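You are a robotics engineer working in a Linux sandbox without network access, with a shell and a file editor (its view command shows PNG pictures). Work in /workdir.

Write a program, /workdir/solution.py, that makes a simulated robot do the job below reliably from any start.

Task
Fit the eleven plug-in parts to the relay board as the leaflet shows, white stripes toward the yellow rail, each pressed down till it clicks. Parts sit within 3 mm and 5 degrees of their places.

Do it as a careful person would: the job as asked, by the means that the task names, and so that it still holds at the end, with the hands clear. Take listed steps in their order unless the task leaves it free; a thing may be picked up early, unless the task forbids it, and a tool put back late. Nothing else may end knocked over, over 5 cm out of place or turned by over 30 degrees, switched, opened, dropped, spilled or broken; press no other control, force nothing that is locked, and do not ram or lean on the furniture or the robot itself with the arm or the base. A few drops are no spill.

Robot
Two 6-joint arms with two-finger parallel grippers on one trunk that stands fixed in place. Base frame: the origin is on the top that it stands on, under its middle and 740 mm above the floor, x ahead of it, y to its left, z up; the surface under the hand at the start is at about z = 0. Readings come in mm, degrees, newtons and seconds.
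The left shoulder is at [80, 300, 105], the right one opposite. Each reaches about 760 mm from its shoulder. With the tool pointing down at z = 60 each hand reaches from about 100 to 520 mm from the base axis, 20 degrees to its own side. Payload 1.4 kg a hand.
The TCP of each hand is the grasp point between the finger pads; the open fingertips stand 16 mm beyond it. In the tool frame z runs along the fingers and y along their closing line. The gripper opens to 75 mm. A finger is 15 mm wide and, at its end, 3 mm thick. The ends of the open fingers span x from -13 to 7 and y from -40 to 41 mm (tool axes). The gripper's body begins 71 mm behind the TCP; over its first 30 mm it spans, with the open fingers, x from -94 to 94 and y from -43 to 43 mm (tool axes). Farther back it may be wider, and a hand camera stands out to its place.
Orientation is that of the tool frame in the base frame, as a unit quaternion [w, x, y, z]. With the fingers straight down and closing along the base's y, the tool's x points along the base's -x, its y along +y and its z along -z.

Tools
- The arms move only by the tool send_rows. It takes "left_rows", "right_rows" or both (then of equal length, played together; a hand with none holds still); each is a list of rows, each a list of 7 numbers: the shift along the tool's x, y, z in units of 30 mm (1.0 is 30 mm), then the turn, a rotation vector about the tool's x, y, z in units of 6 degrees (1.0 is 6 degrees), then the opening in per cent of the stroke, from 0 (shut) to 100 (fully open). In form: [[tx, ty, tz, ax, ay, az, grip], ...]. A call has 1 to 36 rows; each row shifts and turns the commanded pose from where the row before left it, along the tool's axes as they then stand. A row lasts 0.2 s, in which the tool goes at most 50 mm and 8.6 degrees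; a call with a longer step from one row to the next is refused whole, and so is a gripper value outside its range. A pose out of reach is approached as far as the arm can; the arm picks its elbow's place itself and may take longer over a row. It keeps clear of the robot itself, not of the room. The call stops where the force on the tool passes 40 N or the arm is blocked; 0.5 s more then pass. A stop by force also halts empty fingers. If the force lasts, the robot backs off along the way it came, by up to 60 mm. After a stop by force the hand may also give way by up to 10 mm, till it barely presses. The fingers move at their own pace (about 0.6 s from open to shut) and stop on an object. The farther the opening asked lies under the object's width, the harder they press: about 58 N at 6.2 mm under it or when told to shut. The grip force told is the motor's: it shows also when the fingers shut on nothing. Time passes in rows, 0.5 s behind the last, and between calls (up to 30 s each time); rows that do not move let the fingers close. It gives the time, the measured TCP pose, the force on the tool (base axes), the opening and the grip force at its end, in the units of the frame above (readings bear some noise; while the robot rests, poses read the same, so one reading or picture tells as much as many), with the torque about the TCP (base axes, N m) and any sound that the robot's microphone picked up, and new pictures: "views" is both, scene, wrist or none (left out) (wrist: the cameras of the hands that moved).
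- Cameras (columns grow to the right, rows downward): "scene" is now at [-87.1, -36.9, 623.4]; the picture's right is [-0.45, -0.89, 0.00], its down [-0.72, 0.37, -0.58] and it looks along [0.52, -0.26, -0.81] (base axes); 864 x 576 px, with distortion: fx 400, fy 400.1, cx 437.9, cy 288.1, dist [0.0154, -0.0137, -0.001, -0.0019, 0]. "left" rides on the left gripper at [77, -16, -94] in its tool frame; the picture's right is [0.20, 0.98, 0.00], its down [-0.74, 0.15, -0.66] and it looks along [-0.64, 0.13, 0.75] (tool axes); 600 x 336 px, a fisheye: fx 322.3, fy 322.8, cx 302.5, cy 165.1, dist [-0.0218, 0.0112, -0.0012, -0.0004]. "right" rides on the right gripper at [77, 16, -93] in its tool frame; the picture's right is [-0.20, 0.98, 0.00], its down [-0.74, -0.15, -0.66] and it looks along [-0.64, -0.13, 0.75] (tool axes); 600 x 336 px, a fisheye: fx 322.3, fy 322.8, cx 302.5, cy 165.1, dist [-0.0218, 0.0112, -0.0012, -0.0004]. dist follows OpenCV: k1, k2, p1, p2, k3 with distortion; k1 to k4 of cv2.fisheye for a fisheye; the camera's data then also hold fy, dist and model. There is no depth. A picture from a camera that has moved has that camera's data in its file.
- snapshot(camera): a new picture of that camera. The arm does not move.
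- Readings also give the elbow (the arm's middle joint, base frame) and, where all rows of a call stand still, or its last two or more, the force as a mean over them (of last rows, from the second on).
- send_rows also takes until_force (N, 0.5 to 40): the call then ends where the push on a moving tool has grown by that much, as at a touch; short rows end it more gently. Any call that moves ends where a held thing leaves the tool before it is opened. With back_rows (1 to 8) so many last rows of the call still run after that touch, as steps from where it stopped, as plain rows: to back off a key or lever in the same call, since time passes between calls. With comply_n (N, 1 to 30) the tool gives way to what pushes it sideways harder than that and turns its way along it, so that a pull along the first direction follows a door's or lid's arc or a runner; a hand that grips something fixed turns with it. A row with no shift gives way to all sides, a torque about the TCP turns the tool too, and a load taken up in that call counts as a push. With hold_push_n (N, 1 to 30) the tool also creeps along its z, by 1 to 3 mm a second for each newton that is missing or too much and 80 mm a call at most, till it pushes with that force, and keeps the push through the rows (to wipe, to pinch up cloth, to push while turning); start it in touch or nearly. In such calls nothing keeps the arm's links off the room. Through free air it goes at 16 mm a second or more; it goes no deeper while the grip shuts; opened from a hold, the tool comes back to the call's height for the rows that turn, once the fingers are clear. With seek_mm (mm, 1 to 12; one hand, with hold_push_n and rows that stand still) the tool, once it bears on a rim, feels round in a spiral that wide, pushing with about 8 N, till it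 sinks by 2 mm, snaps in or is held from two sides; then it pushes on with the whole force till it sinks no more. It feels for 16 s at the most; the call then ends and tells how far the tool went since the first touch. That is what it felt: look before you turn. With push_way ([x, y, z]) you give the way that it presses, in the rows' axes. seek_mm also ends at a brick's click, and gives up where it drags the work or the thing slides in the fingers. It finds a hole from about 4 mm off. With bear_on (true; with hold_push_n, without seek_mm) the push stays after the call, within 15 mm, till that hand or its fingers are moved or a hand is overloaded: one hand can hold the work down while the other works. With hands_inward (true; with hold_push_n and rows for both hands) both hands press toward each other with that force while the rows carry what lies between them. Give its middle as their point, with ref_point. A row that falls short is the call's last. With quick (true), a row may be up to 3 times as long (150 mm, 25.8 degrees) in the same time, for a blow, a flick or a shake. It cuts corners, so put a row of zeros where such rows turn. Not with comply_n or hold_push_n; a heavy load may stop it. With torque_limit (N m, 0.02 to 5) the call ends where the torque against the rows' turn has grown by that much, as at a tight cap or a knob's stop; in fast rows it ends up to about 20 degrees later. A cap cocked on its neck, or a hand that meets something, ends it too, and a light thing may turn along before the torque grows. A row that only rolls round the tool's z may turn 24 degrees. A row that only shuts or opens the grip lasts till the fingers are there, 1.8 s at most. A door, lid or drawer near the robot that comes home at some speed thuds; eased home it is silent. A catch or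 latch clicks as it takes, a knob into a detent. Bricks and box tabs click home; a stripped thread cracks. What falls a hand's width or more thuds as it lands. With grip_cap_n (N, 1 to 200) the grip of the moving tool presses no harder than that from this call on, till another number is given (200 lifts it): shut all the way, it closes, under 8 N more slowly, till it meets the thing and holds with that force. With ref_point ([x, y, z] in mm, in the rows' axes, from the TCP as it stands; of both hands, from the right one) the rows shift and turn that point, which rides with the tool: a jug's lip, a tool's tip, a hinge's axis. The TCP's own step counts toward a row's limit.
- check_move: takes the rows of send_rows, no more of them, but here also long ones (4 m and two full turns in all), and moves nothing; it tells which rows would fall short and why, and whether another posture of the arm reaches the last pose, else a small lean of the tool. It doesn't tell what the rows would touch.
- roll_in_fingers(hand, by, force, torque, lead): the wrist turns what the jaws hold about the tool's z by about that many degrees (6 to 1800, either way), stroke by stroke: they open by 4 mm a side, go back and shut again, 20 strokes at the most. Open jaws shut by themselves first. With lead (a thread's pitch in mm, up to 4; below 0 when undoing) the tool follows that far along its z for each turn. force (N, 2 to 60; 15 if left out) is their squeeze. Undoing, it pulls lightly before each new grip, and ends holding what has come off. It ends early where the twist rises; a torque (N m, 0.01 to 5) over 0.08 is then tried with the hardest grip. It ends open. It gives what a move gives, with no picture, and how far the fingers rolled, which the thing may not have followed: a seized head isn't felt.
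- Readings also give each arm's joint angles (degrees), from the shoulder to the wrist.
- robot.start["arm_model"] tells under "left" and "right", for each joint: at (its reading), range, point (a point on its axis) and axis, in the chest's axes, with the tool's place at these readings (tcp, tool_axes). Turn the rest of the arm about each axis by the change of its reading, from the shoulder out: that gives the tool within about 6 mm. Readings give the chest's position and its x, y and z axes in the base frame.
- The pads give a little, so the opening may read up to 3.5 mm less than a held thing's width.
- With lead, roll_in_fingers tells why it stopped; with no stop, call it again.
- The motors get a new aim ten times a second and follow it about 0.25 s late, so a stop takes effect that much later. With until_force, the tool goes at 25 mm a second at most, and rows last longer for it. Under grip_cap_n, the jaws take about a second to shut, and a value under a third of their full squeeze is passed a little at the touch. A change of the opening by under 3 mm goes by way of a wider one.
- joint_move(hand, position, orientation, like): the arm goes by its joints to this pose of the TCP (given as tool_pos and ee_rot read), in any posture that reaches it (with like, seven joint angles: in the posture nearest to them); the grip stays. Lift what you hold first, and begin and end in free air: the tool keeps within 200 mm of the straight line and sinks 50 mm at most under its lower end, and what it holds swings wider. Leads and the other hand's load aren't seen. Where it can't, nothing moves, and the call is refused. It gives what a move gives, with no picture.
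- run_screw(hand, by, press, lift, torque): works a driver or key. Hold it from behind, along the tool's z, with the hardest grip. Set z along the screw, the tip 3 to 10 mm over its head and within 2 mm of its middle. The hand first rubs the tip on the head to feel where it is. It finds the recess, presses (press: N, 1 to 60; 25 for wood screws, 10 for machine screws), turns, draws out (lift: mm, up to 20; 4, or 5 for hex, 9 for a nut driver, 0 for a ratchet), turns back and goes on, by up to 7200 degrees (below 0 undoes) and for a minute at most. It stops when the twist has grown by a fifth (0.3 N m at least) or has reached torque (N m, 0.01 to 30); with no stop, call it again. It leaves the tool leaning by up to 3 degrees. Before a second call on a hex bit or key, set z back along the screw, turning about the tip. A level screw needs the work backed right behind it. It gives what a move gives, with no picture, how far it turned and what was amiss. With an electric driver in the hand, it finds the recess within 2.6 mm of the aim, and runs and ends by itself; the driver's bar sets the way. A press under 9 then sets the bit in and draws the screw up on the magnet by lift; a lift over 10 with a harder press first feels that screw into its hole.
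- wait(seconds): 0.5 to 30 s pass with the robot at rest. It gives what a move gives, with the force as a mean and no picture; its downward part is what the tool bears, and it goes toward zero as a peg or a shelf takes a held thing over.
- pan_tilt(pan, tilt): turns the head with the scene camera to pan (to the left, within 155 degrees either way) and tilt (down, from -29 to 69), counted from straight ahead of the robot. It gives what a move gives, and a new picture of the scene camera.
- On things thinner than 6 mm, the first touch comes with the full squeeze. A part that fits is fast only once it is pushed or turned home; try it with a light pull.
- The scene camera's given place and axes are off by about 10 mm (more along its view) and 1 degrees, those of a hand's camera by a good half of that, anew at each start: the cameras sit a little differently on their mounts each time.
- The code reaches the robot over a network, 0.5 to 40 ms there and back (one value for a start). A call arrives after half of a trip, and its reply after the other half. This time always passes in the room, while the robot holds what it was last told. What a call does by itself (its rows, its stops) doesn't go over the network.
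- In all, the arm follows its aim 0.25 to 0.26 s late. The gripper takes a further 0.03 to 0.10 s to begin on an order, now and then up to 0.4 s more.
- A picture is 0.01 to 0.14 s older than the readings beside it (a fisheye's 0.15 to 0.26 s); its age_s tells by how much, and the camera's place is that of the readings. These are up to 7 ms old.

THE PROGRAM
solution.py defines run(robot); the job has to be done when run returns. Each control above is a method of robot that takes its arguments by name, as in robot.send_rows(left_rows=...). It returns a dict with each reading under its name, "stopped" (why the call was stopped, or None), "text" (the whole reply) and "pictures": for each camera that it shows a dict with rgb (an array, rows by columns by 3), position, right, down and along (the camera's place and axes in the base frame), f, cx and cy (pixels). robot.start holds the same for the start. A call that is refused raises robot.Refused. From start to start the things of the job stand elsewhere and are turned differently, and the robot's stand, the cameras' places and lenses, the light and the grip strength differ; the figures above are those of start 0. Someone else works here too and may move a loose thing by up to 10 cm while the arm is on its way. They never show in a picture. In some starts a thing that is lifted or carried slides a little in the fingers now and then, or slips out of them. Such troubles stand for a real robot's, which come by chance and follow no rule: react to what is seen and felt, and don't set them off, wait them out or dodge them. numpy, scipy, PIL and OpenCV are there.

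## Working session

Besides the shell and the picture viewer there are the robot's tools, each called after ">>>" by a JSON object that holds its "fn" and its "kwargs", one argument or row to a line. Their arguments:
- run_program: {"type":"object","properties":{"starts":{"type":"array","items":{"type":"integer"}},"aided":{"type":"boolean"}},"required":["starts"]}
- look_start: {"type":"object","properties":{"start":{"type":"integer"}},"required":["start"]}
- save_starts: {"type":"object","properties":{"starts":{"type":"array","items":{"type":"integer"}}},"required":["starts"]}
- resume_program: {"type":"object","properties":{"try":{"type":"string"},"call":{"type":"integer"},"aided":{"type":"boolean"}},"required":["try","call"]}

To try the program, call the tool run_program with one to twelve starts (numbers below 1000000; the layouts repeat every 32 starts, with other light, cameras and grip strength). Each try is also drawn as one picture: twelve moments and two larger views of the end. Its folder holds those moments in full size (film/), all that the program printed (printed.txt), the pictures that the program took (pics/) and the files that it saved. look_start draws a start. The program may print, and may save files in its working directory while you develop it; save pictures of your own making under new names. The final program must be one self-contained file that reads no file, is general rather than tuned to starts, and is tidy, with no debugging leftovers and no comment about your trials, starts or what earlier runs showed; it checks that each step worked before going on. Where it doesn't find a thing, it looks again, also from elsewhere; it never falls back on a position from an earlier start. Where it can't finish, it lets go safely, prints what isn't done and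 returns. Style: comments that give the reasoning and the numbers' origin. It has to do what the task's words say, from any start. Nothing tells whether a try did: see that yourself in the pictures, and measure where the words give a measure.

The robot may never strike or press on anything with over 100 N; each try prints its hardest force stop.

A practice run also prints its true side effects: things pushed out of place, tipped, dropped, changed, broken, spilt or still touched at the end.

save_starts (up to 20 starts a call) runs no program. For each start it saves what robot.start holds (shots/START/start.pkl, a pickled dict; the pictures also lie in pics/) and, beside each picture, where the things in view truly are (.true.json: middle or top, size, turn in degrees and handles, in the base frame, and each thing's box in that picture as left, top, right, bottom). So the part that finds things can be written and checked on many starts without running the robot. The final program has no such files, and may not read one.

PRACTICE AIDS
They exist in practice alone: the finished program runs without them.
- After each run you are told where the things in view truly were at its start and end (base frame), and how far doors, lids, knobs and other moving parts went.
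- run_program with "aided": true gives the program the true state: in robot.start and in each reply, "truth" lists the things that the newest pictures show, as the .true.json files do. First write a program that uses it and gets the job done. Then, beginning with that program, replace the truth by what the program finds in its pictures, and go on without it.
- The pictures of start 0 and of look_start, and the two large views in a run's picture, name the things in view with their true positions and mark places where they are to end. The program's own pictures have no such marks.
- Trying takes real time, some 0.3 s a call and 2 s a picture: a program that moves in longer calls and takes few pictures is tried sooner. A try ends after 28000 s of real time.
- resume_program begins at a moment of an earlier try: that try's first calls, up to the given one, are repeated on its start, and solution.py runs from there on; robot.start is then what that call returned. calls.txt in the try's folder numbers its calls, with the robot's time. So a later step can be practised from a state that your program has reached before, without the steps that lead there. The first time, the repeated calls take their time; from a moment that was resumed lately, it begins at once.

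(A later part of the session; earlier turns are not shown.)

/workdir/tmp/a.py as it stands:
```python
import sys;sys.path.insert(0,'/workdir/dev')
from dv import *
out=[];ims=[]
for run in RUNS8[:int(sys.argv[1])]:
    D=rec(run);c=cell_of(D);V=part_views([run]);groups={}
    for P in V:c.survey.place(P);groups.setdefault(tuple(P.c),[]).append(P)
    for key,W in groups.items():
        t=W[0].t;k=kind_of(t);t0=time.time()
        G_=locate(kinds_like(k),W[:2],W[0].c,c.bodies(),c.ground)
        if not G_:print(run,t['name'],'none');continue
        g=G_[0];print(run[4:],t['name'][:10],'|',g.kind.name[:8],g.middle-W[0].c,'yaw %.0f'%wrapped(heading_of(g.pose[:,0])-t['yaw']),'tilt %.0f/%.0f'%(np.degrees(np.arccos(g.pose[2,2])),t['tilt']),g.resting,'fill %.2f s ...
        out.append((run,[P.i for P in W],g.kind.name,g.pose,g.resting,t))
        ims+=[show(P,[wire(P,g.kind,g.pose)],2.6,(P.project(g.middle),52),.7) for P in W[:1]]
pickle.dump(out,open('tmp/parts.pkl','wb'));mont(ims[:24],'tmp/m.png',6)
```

```bash
cd /workdir; cat src/60_cell.py src/64_inventory.py src/70_grasp.py
```

```text
# --------------------------------------------------------------------- the work place

class Setback(Exception):
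    """A step did not work out; the caller may try another way."""


def attitude(pitch, tilt, spin):
    """Tool axes at heading 0: fingers pitched outward, tilted sideways, and spun about themselves."""
    return about_y(-pitch) @ about_x(tilt) @ np.diag([-1.0, 1, -1]) @ about_z(spin)


ATTITUDES = np.array([attitude(*angles) for angles in itertools.product(
    range(-30, 76, 15), range(-45, 46, 15), range(-110, 111, 22))])
BENCH_GRID = np.stack(np.meshgrid(np.arange(-100, 950, 10.0), np.arange(-1100, 800, 10.0), 0.0,
                                  indexing="ij"), -1)[:, :, 0]


def rod(start, end, radius):
    way = unit(end - start)
    side = unit(np.cross(way, [0.3, 0.9, 0.1]))
    frame = pose(np.array([way, side, np.cross(way, side)]).T, start)
    return Block(frame, (0, 0, 0), (np.linalg.norm(end - start), 0, 0), radius)


def arm_blocks(arm):
    tool, joints, _ = chain(arm.hand, arm.posture)
    return ([post(*arm.base[:2], 48, 165), Block(tool, (-94, -62, -100), (5, 62, 16), 3),
             rod(joints[5], apply(tool, (-44, 0, -100)), 42),
             rod(apply(tool, (-20, 0, -125)), apply(tool, palm_spheres(arm.hand)[-1, :3]), 22)]
            + [rod(joints[i], joints[i + 1], 48) for i in (1, 2, 3)])


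class Cell:
    """The robot together with what it has seen of its work place."""

    # No part stands higher than this (a relay is 38 mm tall); the hands travel above it.
    PART_HEIGHT = 40.0

    def __init__(self, robot):
        self.robot = robot
        self.arms = {hand: Arm(robot, hand) for hand in BASES}
        self.survey = Survey(self.arms)
        self.tints, self.bare = {}, np.zeros(BENCH_GRID.shape[:2], bool)
        self.board = self.leaflet = self.wall = None
        self.kitting, self.spots, self.parts, self.fitted = [], [], [], {}

    # ---- pictures

    def develop(self, data, arm=None):
        """A camera's data as a picture with a calibrated pose and balanced colours."""
        picture = Picture(data, arm)
        self.survey.place(picture)
        if self.tints.get(picture.camera) is None:
            # The strip between the arms' bases is bench; the scene camera then shows the rest.
            x, y = BENCH_GRID[..., 0], BENCH_GRID[..., 1]
            bench = self.bare if arm else (x > 85) & (x < 330) & (np.abs(y) < 260)
            self.tints[picture.camera] = picture.bench_tint(BENCH_GRID[bench])
        tint = self.tints[picture.camera]
        picture.balance(log_chroma(BENCH_COLOUR) if tint is None else tint)
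        if not arm:
            pixels = picture.project(BENCH_GRID)
            picture.bare = picture.shows(pixels) & (likeness(picture.sample(picture.rgb, pixels), "bench") > 0.5)
            self.bare |= picture.bare
        return picture

    def snap(self, arm):
        return self.develop(self.robot.snapshot(camera=arm.hand)["pictures"][arm.hand], arm)

    def overlook(self, point):
        """A picture of the scene camera, turned toward a point on the bench."""
        tilt = np.degrees(np.arctan2(620, np.hypot(*point[:2]) + 85))
        reply = self.robot.pan_tilt(pan=float(heading_of(point)), tilt=float(min(tilt, 68)))
        return self.develop(reply["pictures"]["scene"])

    # ---- obstacles

    def obstacles(self, arm, without=()):
        """Blocks for all that stands on the bench, the wall, and the rest of the robot."""
        board, leaflet, doubt = self.board.pose, self.leaflet.pose, self.leaflet.doubt
        blocks = [post(0, 0, 56, 60), post(0, 0, 32, 700),
                  *(Block(pose(position=base), (-38, -102, -50), (38, 102, 20)) for base in BASES.values()),
                  Block(board, (-1500, self.wall, -100), (1500, self.wall + 500, 1500), 12),
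                  Block(leaflet @ CARD, (-210, 0, 0), (210, 12, 296), doubt),
                  Block(leaflet, (-210 - doubt, -96.5, -50), (210 + doubt, 96.5 + doubt, 3)),
                  Block(leaflet, (-100, 0, 0), (100, 96.5, 200), doubt)]
        sideways = np.array([1, 1, 0]) * self.board.doubt
        blocks += [Block(board, low - sideways, high + sideways) for low, high in BOARD_LIMITS]
        blocks += [thing.block() for thing in (*self.kitting, *self.parts, *self.fitted.values(), *self.spots)
                   if thing not in without]
        return blocks + [block for other in self.arms.values() if other is not arm for block in arm_blocks(other)]

    def bodies(self, without=()):
        return [thing.body for thing in (self.board, self.leaflet, *self.kitting, *self.parts, *self.fitted.values())
                if thing not in without]

    def ground(self, points):
        """Height of the flat surface under each point: bench, kitting block, plate or PCB."""
        heights = np.zeros(np.shape(points)[:-1])
        slabs = [(self.board.pose, (147, 90), 4), (self.board.pose, (125, 88), PCB_TOP)]
        for frame, half, top in slabs + [(block.pose, (85, 70), 12) for block in self.kitting]:
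            local = np.abs((points[..., :2] - frame[:2, 3]) @ frame[:2, :2])
            heights = np.where((local[..., 0] < half[0]) & (local[..., 1] < half[1]), top, heights)
        return heights

    def room(self, arm, without=(), travel=False):
        return Room(arm, self.obstacles(arm, without) + [flat_top(self.PART_HEIGHT if travel else 0)])

    # ---- moving

    def go(self, arm, posture, opening=None, load=None):
        """Swing to a posture by a free way, and come to rest there."""
        for other in self.arms.values():
            if other is not arm and not other.parked:
                self.park(other)
        arm.parked = False
        opening = arm.opening if opening is None else opening
        for _ in range(3):
            wide = arm.width if load is not None else max(opening, arm.width)
            way = self.room(arm, travel=True).route(arm.posture, posture, wide, load)
            if way is None:
                raise Setback("no free way")
            if arm.swing(way, opening=opening, rest=1):
                return
            if arm.reply["stopped"]:
                break
        raise Setback(f"the {arm.hand} arm did not arrive: {arm.reply['stopped']}")

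    def park(self, arm):
        """Draw an arm back, the right one also aside, so that the head sees the bench."""
        posture = np.array([-10, -25, 110, 55, 0, 0.0] if arm.hand == "left" else [-105, -5, 95, 60, 0, 0.0])
        way = self.room(arm, travel=True).route(arm.posture, posture, STROKE)
        if way is None or not arm.swing(way, opening=STROKE):
            raise Setback(f"the {arm.hand} arm cannot be drawn back")
        arm.parked = True

    def viewpoints(self, arm, point, distances, above=0.2):
        """Free postures in which the camera sees a point `above` (radians) the picture's middle,
        clear of the open fingers. Gives them with the unit vectors from the point to the camera,
        and with a merit for a near and open view."""
        mount = self.survey.mount(arm.hand)
        sight = mount[:3, :3] @ [0, -np.sin(above), np.cos(above)]
        axes = about_z(heading_of(point - arm.base)) @ ATTITUDES
        tools = np.tile(np.eye(4), (len(distances), len(axes), 1, 1))
        tools[..., :3, :3] = axes
        for row, distance in zip(tools, distances):
            row[:, :3, 3] = point - axes @ (mount[:3, 3] + distance * sight)
        tools = tools.reshape(-1, 4, 4)
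        postures, toward = postures_for(arm.hand, tools), -tools[:, :3, :3] @ sight
        ranges = np.repeat(distances, len(axes))
        keep = np.flatnonzero((arm.spare(postures) > 6) & (toward[:, 2] > 0.3))
        # Close to the point the line of sight may graze things; it is less open then.
        blocks = [block for block in self.obstacles(arm) if block.distance(point) > 2]
        lines = point + toward[keep, None] * np.linspace(20, 130, 12)[:, None]
        openness = gaps(blocks, lines, np.zeros(12), 15).min(1)
        free = (openness > 0) & (self.room(arm, travel=True).clearance(postures[keep], STROKE) > 10)
        keep = keep[free]
        return postures[keep], toward[keep], 4 * openness[free] - 0.4 * ranges[keep]

    # ---- calibration

    def find_fixtures(self, picture):
        """Board, leaflet and wall from a scene picture. False if one of them does not show."""
        # A whole board scores 1.6 to 1.9 and a whole leaflet 1.4 to 1.8.
        if self.board is None:
            frame, score = find_pattern(picture, BOARD_PATTERN, np.array([350.0, -100]), 400,
                                        np.arange(-180, 180, 7.5))
            if score < 1.0:
                return False
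            self.board = Thing("board", BOARD, frame, doubt=15)
        fit = Fit([picture], BOARD, self.board.pose, stiffness(25, 2), (5, 4, 3, 2, 2))
        if fit.share > 0.4:
            self.survey.add(picture, fit, self.board)
            self.survey.solve([picture])
        yaws = heading_of(self.board.pose[:, 0]) + np.arange(-30, 31, 5)
        frame, score = find_pattern(picture, LEAFLET_PATTERN, apply(self.board.pose, (0, 270, 0)), 250, yaws)
        if score > 1.0:
            self.leaflet = Thing("leaflet", LEAFLET, frame, doubt=self.board.doubt + 8)
        if self.leaflet is None:
            return False
        # Where the wall's foot is hidden, take it to be right behind the leaflet.
        behind = apply(inverse(self.board.pose) @ self.leaflet.pose, (0, 96.5, 0))[1]
        self.wall = wall_distance(picture, self.board.pose) or self.wall or behind
        return True

    def sight_fingers(self, picture):
        """The fingers' outline tells how the camera sits on its mount. True if it was found."""
        fit = fit_fingers(picture)
        if fit.share > 0.4:
            self.survey.add(picture, fit)
            self.survey.solve([picture])
        return fit.share > 0.4

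    def sight_board(self, picture):
        """Fit the board in a hand's picture and add that to the survey; None if it fails."""
        others = self.bodies([self.board])
        prior = stiffness(20, 4)
        fit = Fit([picture], BOARD, self.board.pose, prior, (6, 4, 2, 2), others)
        if fit.share < 0.55:
            yaws = heading_of(self.board.pose[:, 0]) + np.arange(-12, 13, 4)
            frame, _ = find_pattern(picture, BOARD_PATTERN, self.board.pose[:3, 3], 70, yaws)
            again = Fit([picture], BOARD, frame, prior, (16, 12, 9, 6, 4, 3, 2, 2), others)
            fit = max(fit, again, key=lambda f: f.matched)
        if fit.share < 0.45 or fit.matched < 60:
            return None
        self.survey.add(picture, fit, self.board)
        self.survey.solve([picture])
        return fit

    def calibrate(self, arm, count):
        """Look at the board in postures that differ as much as they can."""
        postures, toward, merit = self.viewpoints(arm, apply(self.board.pose, (0, 0, PCB_TOP + 10)), (220, 290), 0.1)
        merit = 100 * toward[:, 2] + merit / 2
        used, seen = np.empty((0, 6)), 0
        while seen < count and len(used) < min(count + 4, len(postures)):
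            novelty = np.linalg.norm((postures[:, None] - used) * [2, 1, 1, 1, 1, 0.5], axis=2)
            posture = postures[np.argmax(merit + novelty.min(1, initial=200) * (seen > 0)
                                         - 1000 * (novelty < 15).any(1))]
            used = np.vstack([used, posture])
            self.go(arm, posture, STROKE)
            picture = self.snap(arm)
            if len(used) <= 2:
                self.sight_fingers(picture)
            seen += self.sight_board(picture) is not None
        return seen

# ------------------------------------------------------------- keeping track of the parts

class Inventory(Cell):
    """Finds the loose parts, and keeps what is known of them up to date."""

    def on_bench(self, points):
        """Whether points are in front of the wall, near the board, and within an arm's length."""
        x, y, _ = np.moveaxis(apply(inverse(self.board.pose), points), -1, 0)
        reach = np.min([np.linalg.norm(points - base, axis=-1) for base in BASES.values()], 0)
        return (np.abs(x) < 620) & (y > -400) & (y < self.wall - 20) & (reach > 60) & (reach < 830)

    def unhidden(self, picture, point, without=()):
        """Whether a part at this point would show well."""
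        if not in_good_view(picture, point, 25 if picture.fisheye else 15):
            return False
        distance, ray = np.linalg.norm(point - picture.eye), unit(point - picture.eye)
        fan = unit(point + 12 * np.vstack([axes_along(ray).T, -axes_along(ray).T]) - picture.eye)
        if (cast(picture.fingers, picture.eye, fan)[1] >= 0).any():
            return False
        line = point - ray * np.arange(20, distance - 100, 15)[:, None]
        arms = [arm for arm in self.arms.values() if arm.hand != picture.camera]
        return (cast(self.bodies(without), picture.eye, ray[None])[0][0] > distance - 15
                and all(block.distance(line).min(initial=99) > 20 for arm in arms for block in arm_blocks(arm)))

    def notice(self, picture, held=()):
        """Bring the spots and the parts up to date where this picture shows the bench."""
        if picture.fisheye:
            for thing in (*self.kitting, self.leaflet):
                self.refit(picture, thing)
        for part in list(self.parts):
            if self.unhidden(picture, part.middle, [part]):
                ring = picture.project(part.middle + (5 if picture.fisheye else 10) * SIGHT_LINES[None, ::6])
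                if likeness(picture.sample(picture.rgb, ring), part.kind.colour).mean() < 0.1:
                    self.parts.remove(part)
        found = [spot for spot in coloured_patches(picture, [*self.bodies(), *held], self.ground)
                 if self.on_bench(spot.middle)]
        # A known part's edge may show beside its model, the more so from far away.
        found = [spot for spot in found if not any(
            part.kind.colour == spot.colour and np.linalg.norm(part.middle - spot.middle) < (16 if picture.fisheye else 35)
            for part in (*self.parts, *self.fitted.values()))]
        self.spots = [old for old in self.spots if not self.unhidden(picture, old.middle) and not any(
            new.colour == old.colour and np.linalg.norm(new.middle - old.middle) < 45 for new in found)]
        for spot in sorted(found, key=lambda spot: -spot.area):
            # A stripe can cut a part's patch in two.
            if not any(other.colour == spot.colour and np.linalg.norm(other.middle - spot.middle) < 26
                       for other in self.spots):
                self.spots.append(spot)

    def refit(self, picture, thing):
        """Set a kitting block or the leaflet right, as far as a hand's picture shows its edges."""
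        if thing.block().distance(picture.eye) < 260:
            reaches = (20, 14, 10, 6, 3, 2) if thing.doubt > 4 else (8, 5, 3, 2)
            fit = Fit([picture], thing.shape, thing.pose, thing.prior(thing.doubt, 0.3 * thing.doubt, 1, 0.3),
                      reaches, self.bodies([thing]))
            if fit.share > 0.4 and fit.matched > 15:
                thing.pose = pose(about_z(heading_of(fit.pose[:, 0])), fit.pose[:3, 3] * [1, 1, 0])
                thing.doubt = max(0.5 * thing.doubt, 1.5 if thing.shape is KITTING_BLOCK else 4)

    def look_round(self):
        """Draw the arms back and look over the whole bench with the head."""
        for arm in self.arms.values():
            if not arm.parked:
                self.park(arm)
        pictures = [self.overlook(apply(self.board.pose, (x, -60, 0))) for x in (0, -300, 300)]
        self.find_fixtures(pictures[0])
        found = []
        for picture in pictures:
            self.survey.place(picture)
        for side, picture in zip((-1, 1), pictures[1:]):
            yaws = heading_of(self.board.pose[:, 0]) + np.arange(-90, 90, 7.5)
            frame, score = find_pattern(picture, BLOCK_PATTERN, apply(self.board.pose, (300 * side, 0, 0)), 220, yaws)
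            # A whole block scores about 0.85.
            if score > 0.45:
                same = [block for block in self.kitting if np.linalg.norm(block.pose[:3, 3] - frame[:3, 3]) < 15]
                found += same or [Thing("kitting block", KITTING_BLOCK, frame, doubt=10)]
        self.kitting = found
        for picture in pictures:
            self.notice(picture)

    def nearest_arm(self, point):
        """The right arm, which has the board, takes all that it reaches as well as the left."""
        return min(self.arms.values(), key=lambda arm: np.linalg.norm(point - arm.base)
                   + (0 if arm is self.fitter else 90))

    @property
    def fitter(self):
        return min(self.arms.values(), key=lambda arm: np.linalg.norm(self.board.middle - arm.base))

    def inspect(self, spot, arm=None):
        """Look at a spot from two sides or more, till it is clear what lies there, and how."""
        arm, point = arm or self.nearest_arm(spot.middle), spot.middle
        kinds = [kind for kind in KINDS.values() if kind.colour == spot.colour]
        pictures, tried, best = [], np.empty((0, 3)), None
        for _ in range(6):
            postures, toward, merit = self.viewpoints(arm, point, (150, 185, 230), 0.25)
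            if not len(postures):
                break
            novelty = np.linalg.norm(toward[:, None] - tried, axis=2).min(1, initial=2)
            merit += 70 * np.minimum(novelty, 1.1) - 60 * np.abs(toward[:, 2] - (0.75 if pictures else 0.95))
            if best and best.kind.striped and best.stripe < 25:
                merit += 80 * toward @ best.pose[:3, 2]
            choice = np.argmax(merit - 0.1 * np.abs(postures - arm.posture).max(1))
            tried = np.vstack([tried, toward[choice]])
            self.go(arm, postures[choice], STROKE)
            picture = self.snap(arm)
            self.notice(picture)
            near = [other.middle for other in self.spots
                    if other.colour == spot.colour and np.linalg.norm(other.middle - point) < 125]
            if near:
                seen_at = min(near, key=lambda middle: np.linalg.norm(middle - point))
                if np.linalg.norm(seen_at - point) > 30:
                    # It is not where it was, so the earlier pictures no longer hold.
                    pictures, tried, best = [], tried[:0], None
                point = point if best else seen_at
            elif len(tried) > 1 and not (best and best.filled > 0.5):
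                break
            if not in_good_view(picture, point, 35):
                continue
            pictures = pictures[-2:] + [picture]
            guesses = locate(kinds, pictures, point, self.bodies(), self.ground)
            best = guesses[0] if guesses else None
            if best and best.filled > 0.5:
                point = best.middle
            if best and len(pictures) > 1 and is_clear(guesses, len(tried)):
                return self.enter(best, pictures)
        self.forget_spots(spot.colour, point)
        return None

    def forget_spots(self, colour, point):
        self.spots = [spot for spot in self.spots
                      if spot.colour != colour or np.linalg.norm(spot.middle - point) > 28]

    def enter(self, guess, pictures):
        """Take a part into the list. It also serves the survey as a landmark."""
        part = Thing(guess.kind, guess.kind.shape, guess.start if guess.resting else guess.pose, guess.resting, 1.0)
        part.pose = guess.pose
        for picture in pictures:
            fit = Fit([picture], part.shape, part.pose, stiffness(3, 2), (6, 4, 3, 2, 2), self.bodies())
            if fit.share > 0.5:
                self.survey.add(picture, fit, part)
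        self.survey.solve(pictures)
        self.parts.append(part)
        self.forget_spots(guess.kind.colour, part.middle)
        self.notice(pictures[-1])
        return part


def is_clear(guesses, looks):
    """Whether the best guess fits well, shows its stripe, and has no rival. After more looks
    less is asked, as a part in a corner never shows whole."""
    best, patience = guesses[0], 0.06 * max(looks - 2, 0)

    def differs(guess):
        angle = angle_of(inverse(best.pose) @ guess.pose)
        if not best.kind.striped:
            angle = min(angle, angle_of(about_z(180) @ (inverse(best.pose) @ guess.pose)[:3, :3]))
        return guess.kind is not best.kind or angle > 20

    rival = max([guess.merit for guess in guesses if differs(guess)], default=0)
    return (best.filled > 0.72 - patience and best.fit.share > 0.5 - patience
            and rival < (0.94 + patience / 3) * best.merit
            and (best.stripe > 25 or not best.kind.striped or looks > 3))

# ---------------------------------------------------------------------- choosing a grasp

# How far the fingers lean from a part's upright, about their closing line.
LEANS = np.r_[np.arange(-180, -60, 15), np.arange(-60, 61, 5), np.arange(75, 180, 15)]


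def sides_of(kind):
    """The pairs of faces that the fingers can close on: heading of the faces, their middle, the
    width across them, their length, and their lowest and highest z."""
    solids = [points for material, points in kind.shape.solids if material == kind.colour]
    body = solids[0] if kind.striped else np.vstack(solids)
    (wide, deep, _), heights = np.ptp(body, axis=0), (body[:, 2].min(), body[:, 2].max())
    sides = [(heading, np.zeros(3), *((wide, deep) if heading % 180 else (deep, wide)), heights)
             for heading in (0, 90, 180, 270)]
    if kind.name == "buzzer":
        # Its can is round: the pads meet it along a line, from any side.
        can = solids[1]
        sides += [(heading, can.mean(0) * [1, 1, 0], np.ptp(can[:, 0]), 8, (heights[1], can[:, 2].max()))
                  for heading in range(0, 360, 30)]
    return sides


class Grasps:
    """All grasps on a kind of part: the tool's poses in the part's frame, the widths held, and
    costs that rise as the pads get less to hold. `seating` ones stay above a socket's rim."""

    def __init__(self, kind, rim):
        entries = [entry for side in sides_of(kind) for lean in LEANS for entry in self.on_side(side, lean, rim)]
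        self.frames, self.widths, self.costs, self.seating = (np.array(column) for column in zip(*entries))

    @staticmethod
    def on_side(side, lean, rim):
        """For one lean, the best place of the fingertips under each set of limits."""
        heading, middle, width, length, (bottom, top) = side
        on_can = middle.any()
        if on_can and (abs(lean) > 50 or lean % 10):
            return
        axes = about_y(lean) @ np.diag([-1.0, 1, -1])
        face, tips = (np.array(list(itertools.product(np.arange(-half, half + 0.1, step), [0], heights)))
                      for half, step, heights in ((length / 2 - 0.5, 1.0, np.arange(bottom + 0.5, top, 1.0)),
                                                  (length / 2 // 1 + 3, 1.0, np.arange(bottom - 2, top, 0.75))))
        x, _, z = np.moveaxis((face - tips[:, None]) @ axes, -1, 0)
        # The pad is 14 mm wide and is counted from 1 to 26 mm behind the fingertip.
        covered = (x > -8) & (x < 6) & (z < -1) & (z > -26)
        area = covered.sum(1)
        merit = np.minimum(area, 240) + 0.1 * area - 14 * np.abs(covered @ face[:, 0]) / np.maximum(area, 1)
        outline = tips[:, None] + np.array([(5.6, 0, 0), (-6.6, 0, 0), (-29.6, 0, -29)]) @ axes.T
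        lowest, farthest = outline[..., 2].min(1), (-np.sign(lean) * outline[..., 0]).max(1)
        above_rim = lowest > max(rim + 1.5, bottom + 1 if on_can else 0)
        standing, lying = lowest > 2, farthest < length / 2 - (0.5 if length < 10 else 2)
        shallow = np.where(covered, z, 0).min(1) > -10
        limits = [above_rim] * (abs(lean) <= 60) + [standing & shallow] * (abs(lean) <= 60 and lean % 10 == 0)
        if abs(lean) >= 30 and not on_can:
            limits += [above_rim & lying] * (abs(lean) <= 60) + [lying] * (lean % 15 == 0)
        for best in {np.argmax(np.where(limit, merit, -999)) for limit in limits}:
            if area[best] >= 36 and merit[best] > 10:
                frame = pose(about_z(heading), middle) @ pose(axes, tips[best] - FINGERTIP * axes[:, 2])
                yield frame, width, 12 / np.sqrt(area[best]), above_rim[best] and abs(lean) <= 60


def hold_costs(room, tools, widths, play):
    """For tool poses of any array shape, the cost of holding a part there with the fingers
    `play` mm off each side; infinite where the arm cannot get there or something is in the way."""
    arm = room.arm
    postures = postures_for(arm.hand, tools)
    spare = arm.spare(postures)
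    costs = np.full(spare.shape, np.inf)
    possible = (spare > 3) & (tools[..., 2, 2] < -0.3)
    possible[possible] = (carried(tools[possible], room.palm)[..., 2] - room.palm[:, 3]).min(1) > room.PALM_MARGIN
    widths = np.broadcast_to(widths, spare.shape)
    for width in np.unique(widths[possible]):
        chosen = possible & (widths == width)
        found = room.gaps(postures[chosen], width + 2 * play, most=12)
        own = fold_gaps(arm, postures[chosen], width + 2 * play)
        # The last block is the bench, which the fingertips may graze.
        gap = np.minimum(found[:, :-1].min(1), own - 1)
        costs[chosen] = np.where((gap > 0.2) & (found[:, -1] > 0.1), 2.5 / (np.maximum(gap, 0) + 1), np.inf)
    # The arm is surer with its joints off their ends and its fingers near upright.
    return costs + 0.08 * np.maximum(15 - spare, 0) + 1.5 * (1 + tools[..., 2, 2])


def backed_off(tool, way, distance):
    """The tool drawn back along its fingers, or upward as nearly as its closing line allows."""
    back = -tool[:3, 2] if way == "back" else unit(UP - tool[:3, 1] * tool[2, 1])
    return shifted(tool, distance * back)
```

```bash
cd /workdir; cat dev/dv.py dev/rec.py dev/fake.py dev/smoke.py dev/exp6.py dev/build.py; cat /tmp/a.py
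```

```text
import os,sys,pickle,json,glob,time
os.environ['OMP_NUM_THREADS']='1';os.environ['OPENBLAS_NUM_THREADS']='1'
sys.path.insert(0,'/workdir/dev');os.chdir('/workdir')
from lib import *
import lib
from mont import mont
np.set_printoptions(precision=2,suppress=True,linewidth=200)
def shot(s): return pickle.load(open(f'/workdir/shots/{s}/start.pkl','rb'))
def truth(s):
    seen={}
    for c in ['scene','right','left']:
        for th in json.load(open(f'/workdir/shots/{s}/pics/000_{c}.true.json'))['things']: seen.setdefault((th['name'],tuple(th['centre'])),th)
    return list(seen.values())
def show(P,pts=(),sc=2,crop=None,gamma=.8):
    im=P.rgb;o=np.zeros(2)
    if crop is not None:
        c,r=crop;o=np.round(c).astype(int)-r
        im=np.pad(im,((2*r,2*r),(2*r,2*r),(0,0)))[max(0,o[1]+2*r):max(0,o[1]+4*r),max(0,o[0]+2*r):max(0,o[0]+4*r)]
        if im.shape[:2]!=(2*r,2*r): im=np.zeros((2*r,2*r,3),np.float32)
    im=cv2.resize(im[:,:,::-1],None,fx=sc,fy=sc,interpolation=cv2.INTER_CUBIC)
    im=np.clip((np.maximum(im,0)/255.)**gamma*255,0,255).astype(np.uint8)
    for uv,col in zip(pts,[(0,0,255),(255,0,255),(0,255,255),(255,255,0)]*9):
        for u in np.reshape(uv,(-1,2))-o:
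            if np.abs(u).max()<5000:cv2.circle(im,(int((u[0]+.5)*sc*16-8),int((u[1]+.5)*sc*16-8)),12,col,-1,cv2.LINE_AA,4)
    return im
def outline(P,S,T,others=()):
    e=Edges(P,S,T,others);return P.project(apply(T,e.local))
def label(im,t,y=14): 
    cv2.putText(im,str(t),(3,y),0,.45,(0,0,0),3);cv2.putText(im,str(t),(3,y),0,.45,(255,255,255),1);return im
def rec(run): return pickle.load(open(f'/workdir/runs/{run}/rec.pkl','rb'))
def pic(d,tints=None):
    P=Picture.__new__(Picture);P.__dict__.update(d);P.fingers=[];P.weighed=False
    if P.camera!='scene':P.finger_shape=finger_shape(round(P.width,1));P.fingers=[(P.finger_shape,P.tool)]
    if tints:P.balance(tints[P.camera])
    return P
class Stub:
    def __init__(s,start):s.start=start;s.truth=None
def cell_of(D):
    c=Cell(Stub(D['start']))
    for h in c.arms:c.arms[h].errors=D['errors'][h].copy()
    c.survey.mounts={k:v.copy() for k,v in D['mounts'].items()};c.tints=D['tints']
    c.board=Thing('board',BOARD,D['board'],doubt=2);c.leaflet=Thing('l',LEAFLET,D['leaflet'],doubt=5);c.wall=D['wall']
    return c
RUNS8=[f'008_start{s}' for s in(1,2,6,18,21,31)]
def part_views(runs=RUNS8):
    out=[]
    for run in runs:
        D=rec(run)
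        for i,p in enumerate(D['pics']):
            if isinstance(p['tag'],tuple):
                P=pic(p,D['tints']);P.run=run;P.i=i;P.t=p['tag'][1];P.c=np.array(P.t['centre']);out.append(P)
    return out
NAME={'plug-in buzzer':'buzzer','three-way terminal block':'3-way terminal block','four-way terminal block':'4-way terminal block','six-way terminal block':'6-way terminal block'}
def kind_of(t):return KINDS[NAME.get(t['name'],t['name'])]
def kinds_like(k):return [q for q in KINDS.values() if q.colour==k.colour]
def wire(P,k,T):
    S=k.shape;pts=apply(T,S.edge_points);d=np.linalg.norm(pts-P.eye,axis=1)
    return P.project(pts[cast([(S,T)],P.eye,unit(pts-P.eye))[0]>d-.5])
# ---- dev harness
import pickle, time, traceback, builtins
np.set_printoptions(precision=2,suppress=True,linewidth=200)
def log(*a):
    with open('log.txt','a') as f: builtins.print(*a,file=f)
class Rec:
    def __init__(s,robot): s.r=robot;s.start=robot.start;s.Refused=robot.Refused;s.calls=[];s.truth=robot.start.get('truth');s.clock=0
    def __getattr__(s,n):
        f=getattr(s.r,n)
        def g(**k):
            r=f(**k);s.calls.append((n,k,r));s.clock=r.get('clock',s.clock)
            if r.get('truth'):s.truth=r['truth']
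            if r.get('stopped') or any('reach' in q for q in r):log('   !',n,len(s.calls),r.get('stopped'),[(q,v) for q,v in r.items() if 'reach' in q])
            return r
        return g
def strip(p):
    return dict(raw=p.raw,camera=p.camera,told=p.told,pose=p.pose,size=p.size,fisheye=p.fisheye,focal=p.focal,centre=p.centre,distortion=p.distortion,
        **{k:getattr(p,k) for k in('read','causes','tool','width','tag','truth') if hasattr(p,k)})
PICS=[]
_develop=Cell.develop
def develop(self,data,arm=None):
    p=_develop(self,data,arm);p.width=arm.width if arm else 0;p.tag=getattr(self,'tag','');p.truth=self.robot.truth;PICS.append(p);return p
Cell.develop=develop
def dump(cell,**extra):
    pickle.dump(dict(pics=[strip(p) for p in PICS],tints=cell.tints,errors={h:a.errors for h,a in cell.arms.items()},mounts=cell.survey.mounts,
        board=cell.board and cell.board.pose,leaflet=cell.leaflet and cell.leaflet.pose,wall=cell.wall,start={k:v for k,v in cell.robot.start.items() if k!='pictures'},
        calls=[(n,k,{q:v for q,v in r.items() if q!='pictures'}) for n,k,r in cell.robot.calls],**extra),open('rec.pkl','wb'))
_sb=Cell.sight_board
def sight_board(self,p):
    t=time.process_time();before=self.board.pose.copy();cam=p.pose.copy();f=_sb(self,p)
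    log('board',p.camera,p.read.round(),'FAIL' if f is None else ('%.2f %d'%(f.share,f.matched),twist_between(before,f.pose,f.pivot)*[1,1,1,57,57,57],'strain %.1f'%self.survey.strains[-1]),'%.1fs'%(time.process_time()-t));return f
Cell.sight_board=sight_board
_sf=Cell.sight_fingers
def sight_fingers(self,p):
    f=_sf(self,p);log('fingers',p.camera,'%.2f %d'%(f.share,f.matched),self.survey.mounts[p.camera]*[1,1,1,57,57,57]);return f
Cell.sight_fingers=sight_fingers
# kinematic stand-in robot for smoke tests (pictures are the start's)
from dv import *
class Fake:
    Refused=RuntimeError
    def __init__(s,n):
        s.start=shot(n);s.start['truth']=truth(n);s.a={h:Arm(s,h).read for h in BASES};s.w={h:75 for h in BASES};s.n=0
    def reply(s):
        r=dict(stopped=None,clock=0,truth=s.start['truth'],pictures=s.start['pictures'])
        for h,a in s.a.items():
            m=-1 if h=='left' else 1
            r[h+'_joint angles']=np.insert(a*[m,1,1,1,m,m]+[0,0,0,0,90,0],2,0).tolist();r[h+'_tool_pos']=chain(h,a)[0][:3,3].tolist();r[h+'_width']=s.w[h];r[h+'_ft_force']=[0,0,0]
        return r
    def send_rows(s,**k):
        for h in BASES:
            T=chain(h,s.a[h])[0]
            for r in k.get(h+'_rows',[]):
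                assert np.linalg.norm(r[:3])*30<50 and np.linalg.norm(r[3:6])*6<8.6
                T=T@pose(turn(np.radians(r[3:6])*6),np.array(r[:3])*30);s.w[h]=r[6]*.75;s.n+=1
            s.a[h]=postures_for(h,T)
        return s.reply()
    def snapshot(s,**k):return s.reply()
    pan_tilt=snapshot
import sys,runpy;sys.path.insert(0,'/workdir/dev')
from fake import *
Fake.check_move=lambda s,**k:dict(text='')
r=Fake(int(sys.argv[1]));os.makedirs('tmp/smoke',exist_ok=True);os.chdir('tmp/smoke');open('log.txt','w')
runpy.run_path('/workdir/solution.py')['run'](r);print(open('log.txt').read()[-3000:])
def run(robot):
    robot=Rec(robot);out=[]
    seed=int(abs(robot.start['right_tool_pos'][0]*10));rng=np.random.default_rng(seed)
    hand='right' if seed%2 else 'left'
    a=Arm(robot,hand)
    a.swing(np.array([[a.posture[0],0,80,60,0,0],[0,-10,80,50,0,0]]),rest=2)
    n=0;t0=time.time()
    while n<450:
        p=rng.uniform([-100,-70,60,-88,-88,-118],[100,60,175,88,88,118]);T=chain(hand,p)[0]
        r=np.linalg.norm(T[:2,3]-a.base[:2])
        if not(5<T[2,3]<130 and r<230 and T[2,2]<-.5):continue
        n+=1
        P=np.linspace(a.read,p,31);tools=chain(hand,P)[0];rows=[]
        for b,c in zip(tools,tools[1:]):
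            s=inverse(b)@c;rows.append([*s[:3,3]/30,*np.degrees(rotvec_of(s[:3,:3]))/6,100])
        try:r=robot.r.check_move(**{hand+'_rows':np.array(rows).tolist()})
        except Exception as e:r=dict(text='REFUSED '+str(e))
        out.append((hand,P,r['text']))
    pickle.dump(out,open('probe.pkl','wb'));print(hand,time.time()-t0)
import sys,glob
src=''.join(open(f).read() for f in sorted(glob.glob('/workdir/src/*.py')))
open('/workdir/dev/lib.py','w').write(src)
if len(sys.argv)>1:
    open('/workdir/solution.py','w').write(src+''.join('\n\n'+open('/workdir/dev/'+f).read() for f in sys.argv[1:] if f!='final'))
import sys;sys.path.insert(0,'/workdir/dev')
from dv import *
for st in STEPS:
    for n,k in st.items():
        k=KINDS[k];S,rim=seat_of(n,k);t=time.time();G=Grasps(k,rim)
        print(n,k.name,S[:3,3],rim,len(G.frames),G.seating.sum(),'%.1fs'%(time.time()-t),np.degrees(np.arccos(k.lying[:,2,2])))
        if n in('F1','U1','BZ1'):
            for f,w,c,s in zip(G.frames,G.widths,G.costs,G.seating):
                if f[0,1]<-.99 and round(np.degrees(np.arctan2(f[1,2],-f[2,2])))in(0,45,-45,90):print('   ',w,round(np.degrees(np.arctan2(f[1,2],-f[2,2]))),apply(f,[0,0,16]),round(144/c**2),s)
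```

```bash
cd /workdir; export OMP_NUM_THREADS=1 OPENBLAS_NUM_THREADS=1
sed -i 's/for lean in LEANS for entry/for lean in LEANS.tolist() for entry/' src/70_grasp.py; python3 dev/build.py; python3 /tmp/a.py
```

```text
BZ1 buzzer [ 98.   -12.    24.75] 15.049999999999997 416 228 0.7s [  0.  90.  90.  90.  90. 180.]
    20.6 90 [ 0.   11.   10.25] 264 False
    20.6 45 [0. 7. 5.] 200 False
    20.6 0 [-0. -1.  8.] 126 False
    20.6 -45 [ -0. -17.   5.] 175 False
    20.6 -45 [-0.   -8.    5.75] 203 False
    19.477214076536114 0 [-0.  -0.8 20.1] 80 True
    19.477214076536114 0 [-0.  -0.8 21.6] 72 True
U1 processor module [36. -6. 25.] 15.0 226 104 2.2s [  0.  90.  90.  90.  90. 180.]
    40.0 90 [ 0. 10. 13.] 294 False
    40.0 45 [ 0.   5.  20.5] 49 True
    40.0 45 [0.   5.   9.25] 244 False
    40.0 0 [-0.   -1.   13.75] 126 False
    40.0 0 [-0.   -1.   16.75] 84 True
    40.0 -45 [-0. -6. 10.] 248 False
    40.0 -45 [-0.   -7.   21.25] 56 True
    40.0 -45 [-0.   -6.   21.25] 56 True
F1 red fuse [-84.    -6.    25.25] 14.149999999999999 246 160 1.6s [  0.    87.34  87.34  88.12  88.12 180.  ]
    30.0 90 [ 0.    4.   12.75] 112 False
    30.0 45 [-0.   -1.   20.25] 44 True
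    30.0 45 [ 0.    6.   20.25] 78 True
    30.0 45 [-0.   -1.    9.75] 81 False
    30.0 0 [-0.   -4.   17.25] 81 True
    30.0 0 [-0.   -4.   15.75] 99 True
    30.0 -45 [0. 0. 9.] 64 False
    30.0 -45 [-0. -6. 21.] 83 True
    30.0 -45 [ 0.  0. 21.] 43 True
F2 yellow fuse [-28.    -6.    25.25] 14.149999999999999 246 160 1.8s [  0.    87.34  87.34  88.12  88.12 180.  ]
K1 blue relay [-84.    46.    25.25] 14.149999999999999 268 202 4.6s [  0.  90.  90.  90.  90. 180.]
K2 orange relay [-34.    46.    25.25] 14.149999999999999 268 202 4.8s [  0.  90.  90.  90.  90. 180.]
K3 orange relay [16.   46.   25.25] 14.149999999999999 268 202 4.8s [  0.  90.  90.  90.  90. 180.]
K4 blue relay [66.   46.   25.25] 14.149999999999999 268 202 4.7s [  0.  90.  90.  90.  90. 180.]
X1 3-way terminal block [-84.  -56.8  23.1] 9.899999999999999 280 200 0.6s [  0.    90.76  90.    90.    90.   180.  ]
X2 6-way terminal block [-24.  -56.8  23.1] 9.899999999999999 254 174 1.3s [  0.    90.76  90.    90.    90.   180.  ]
X3 4-way terminal block [ 40.  -56.8  23.1] 9.899999999999999 280 200 0.8s [  0.    90.76  90.    90.    90.   180.  ]
```

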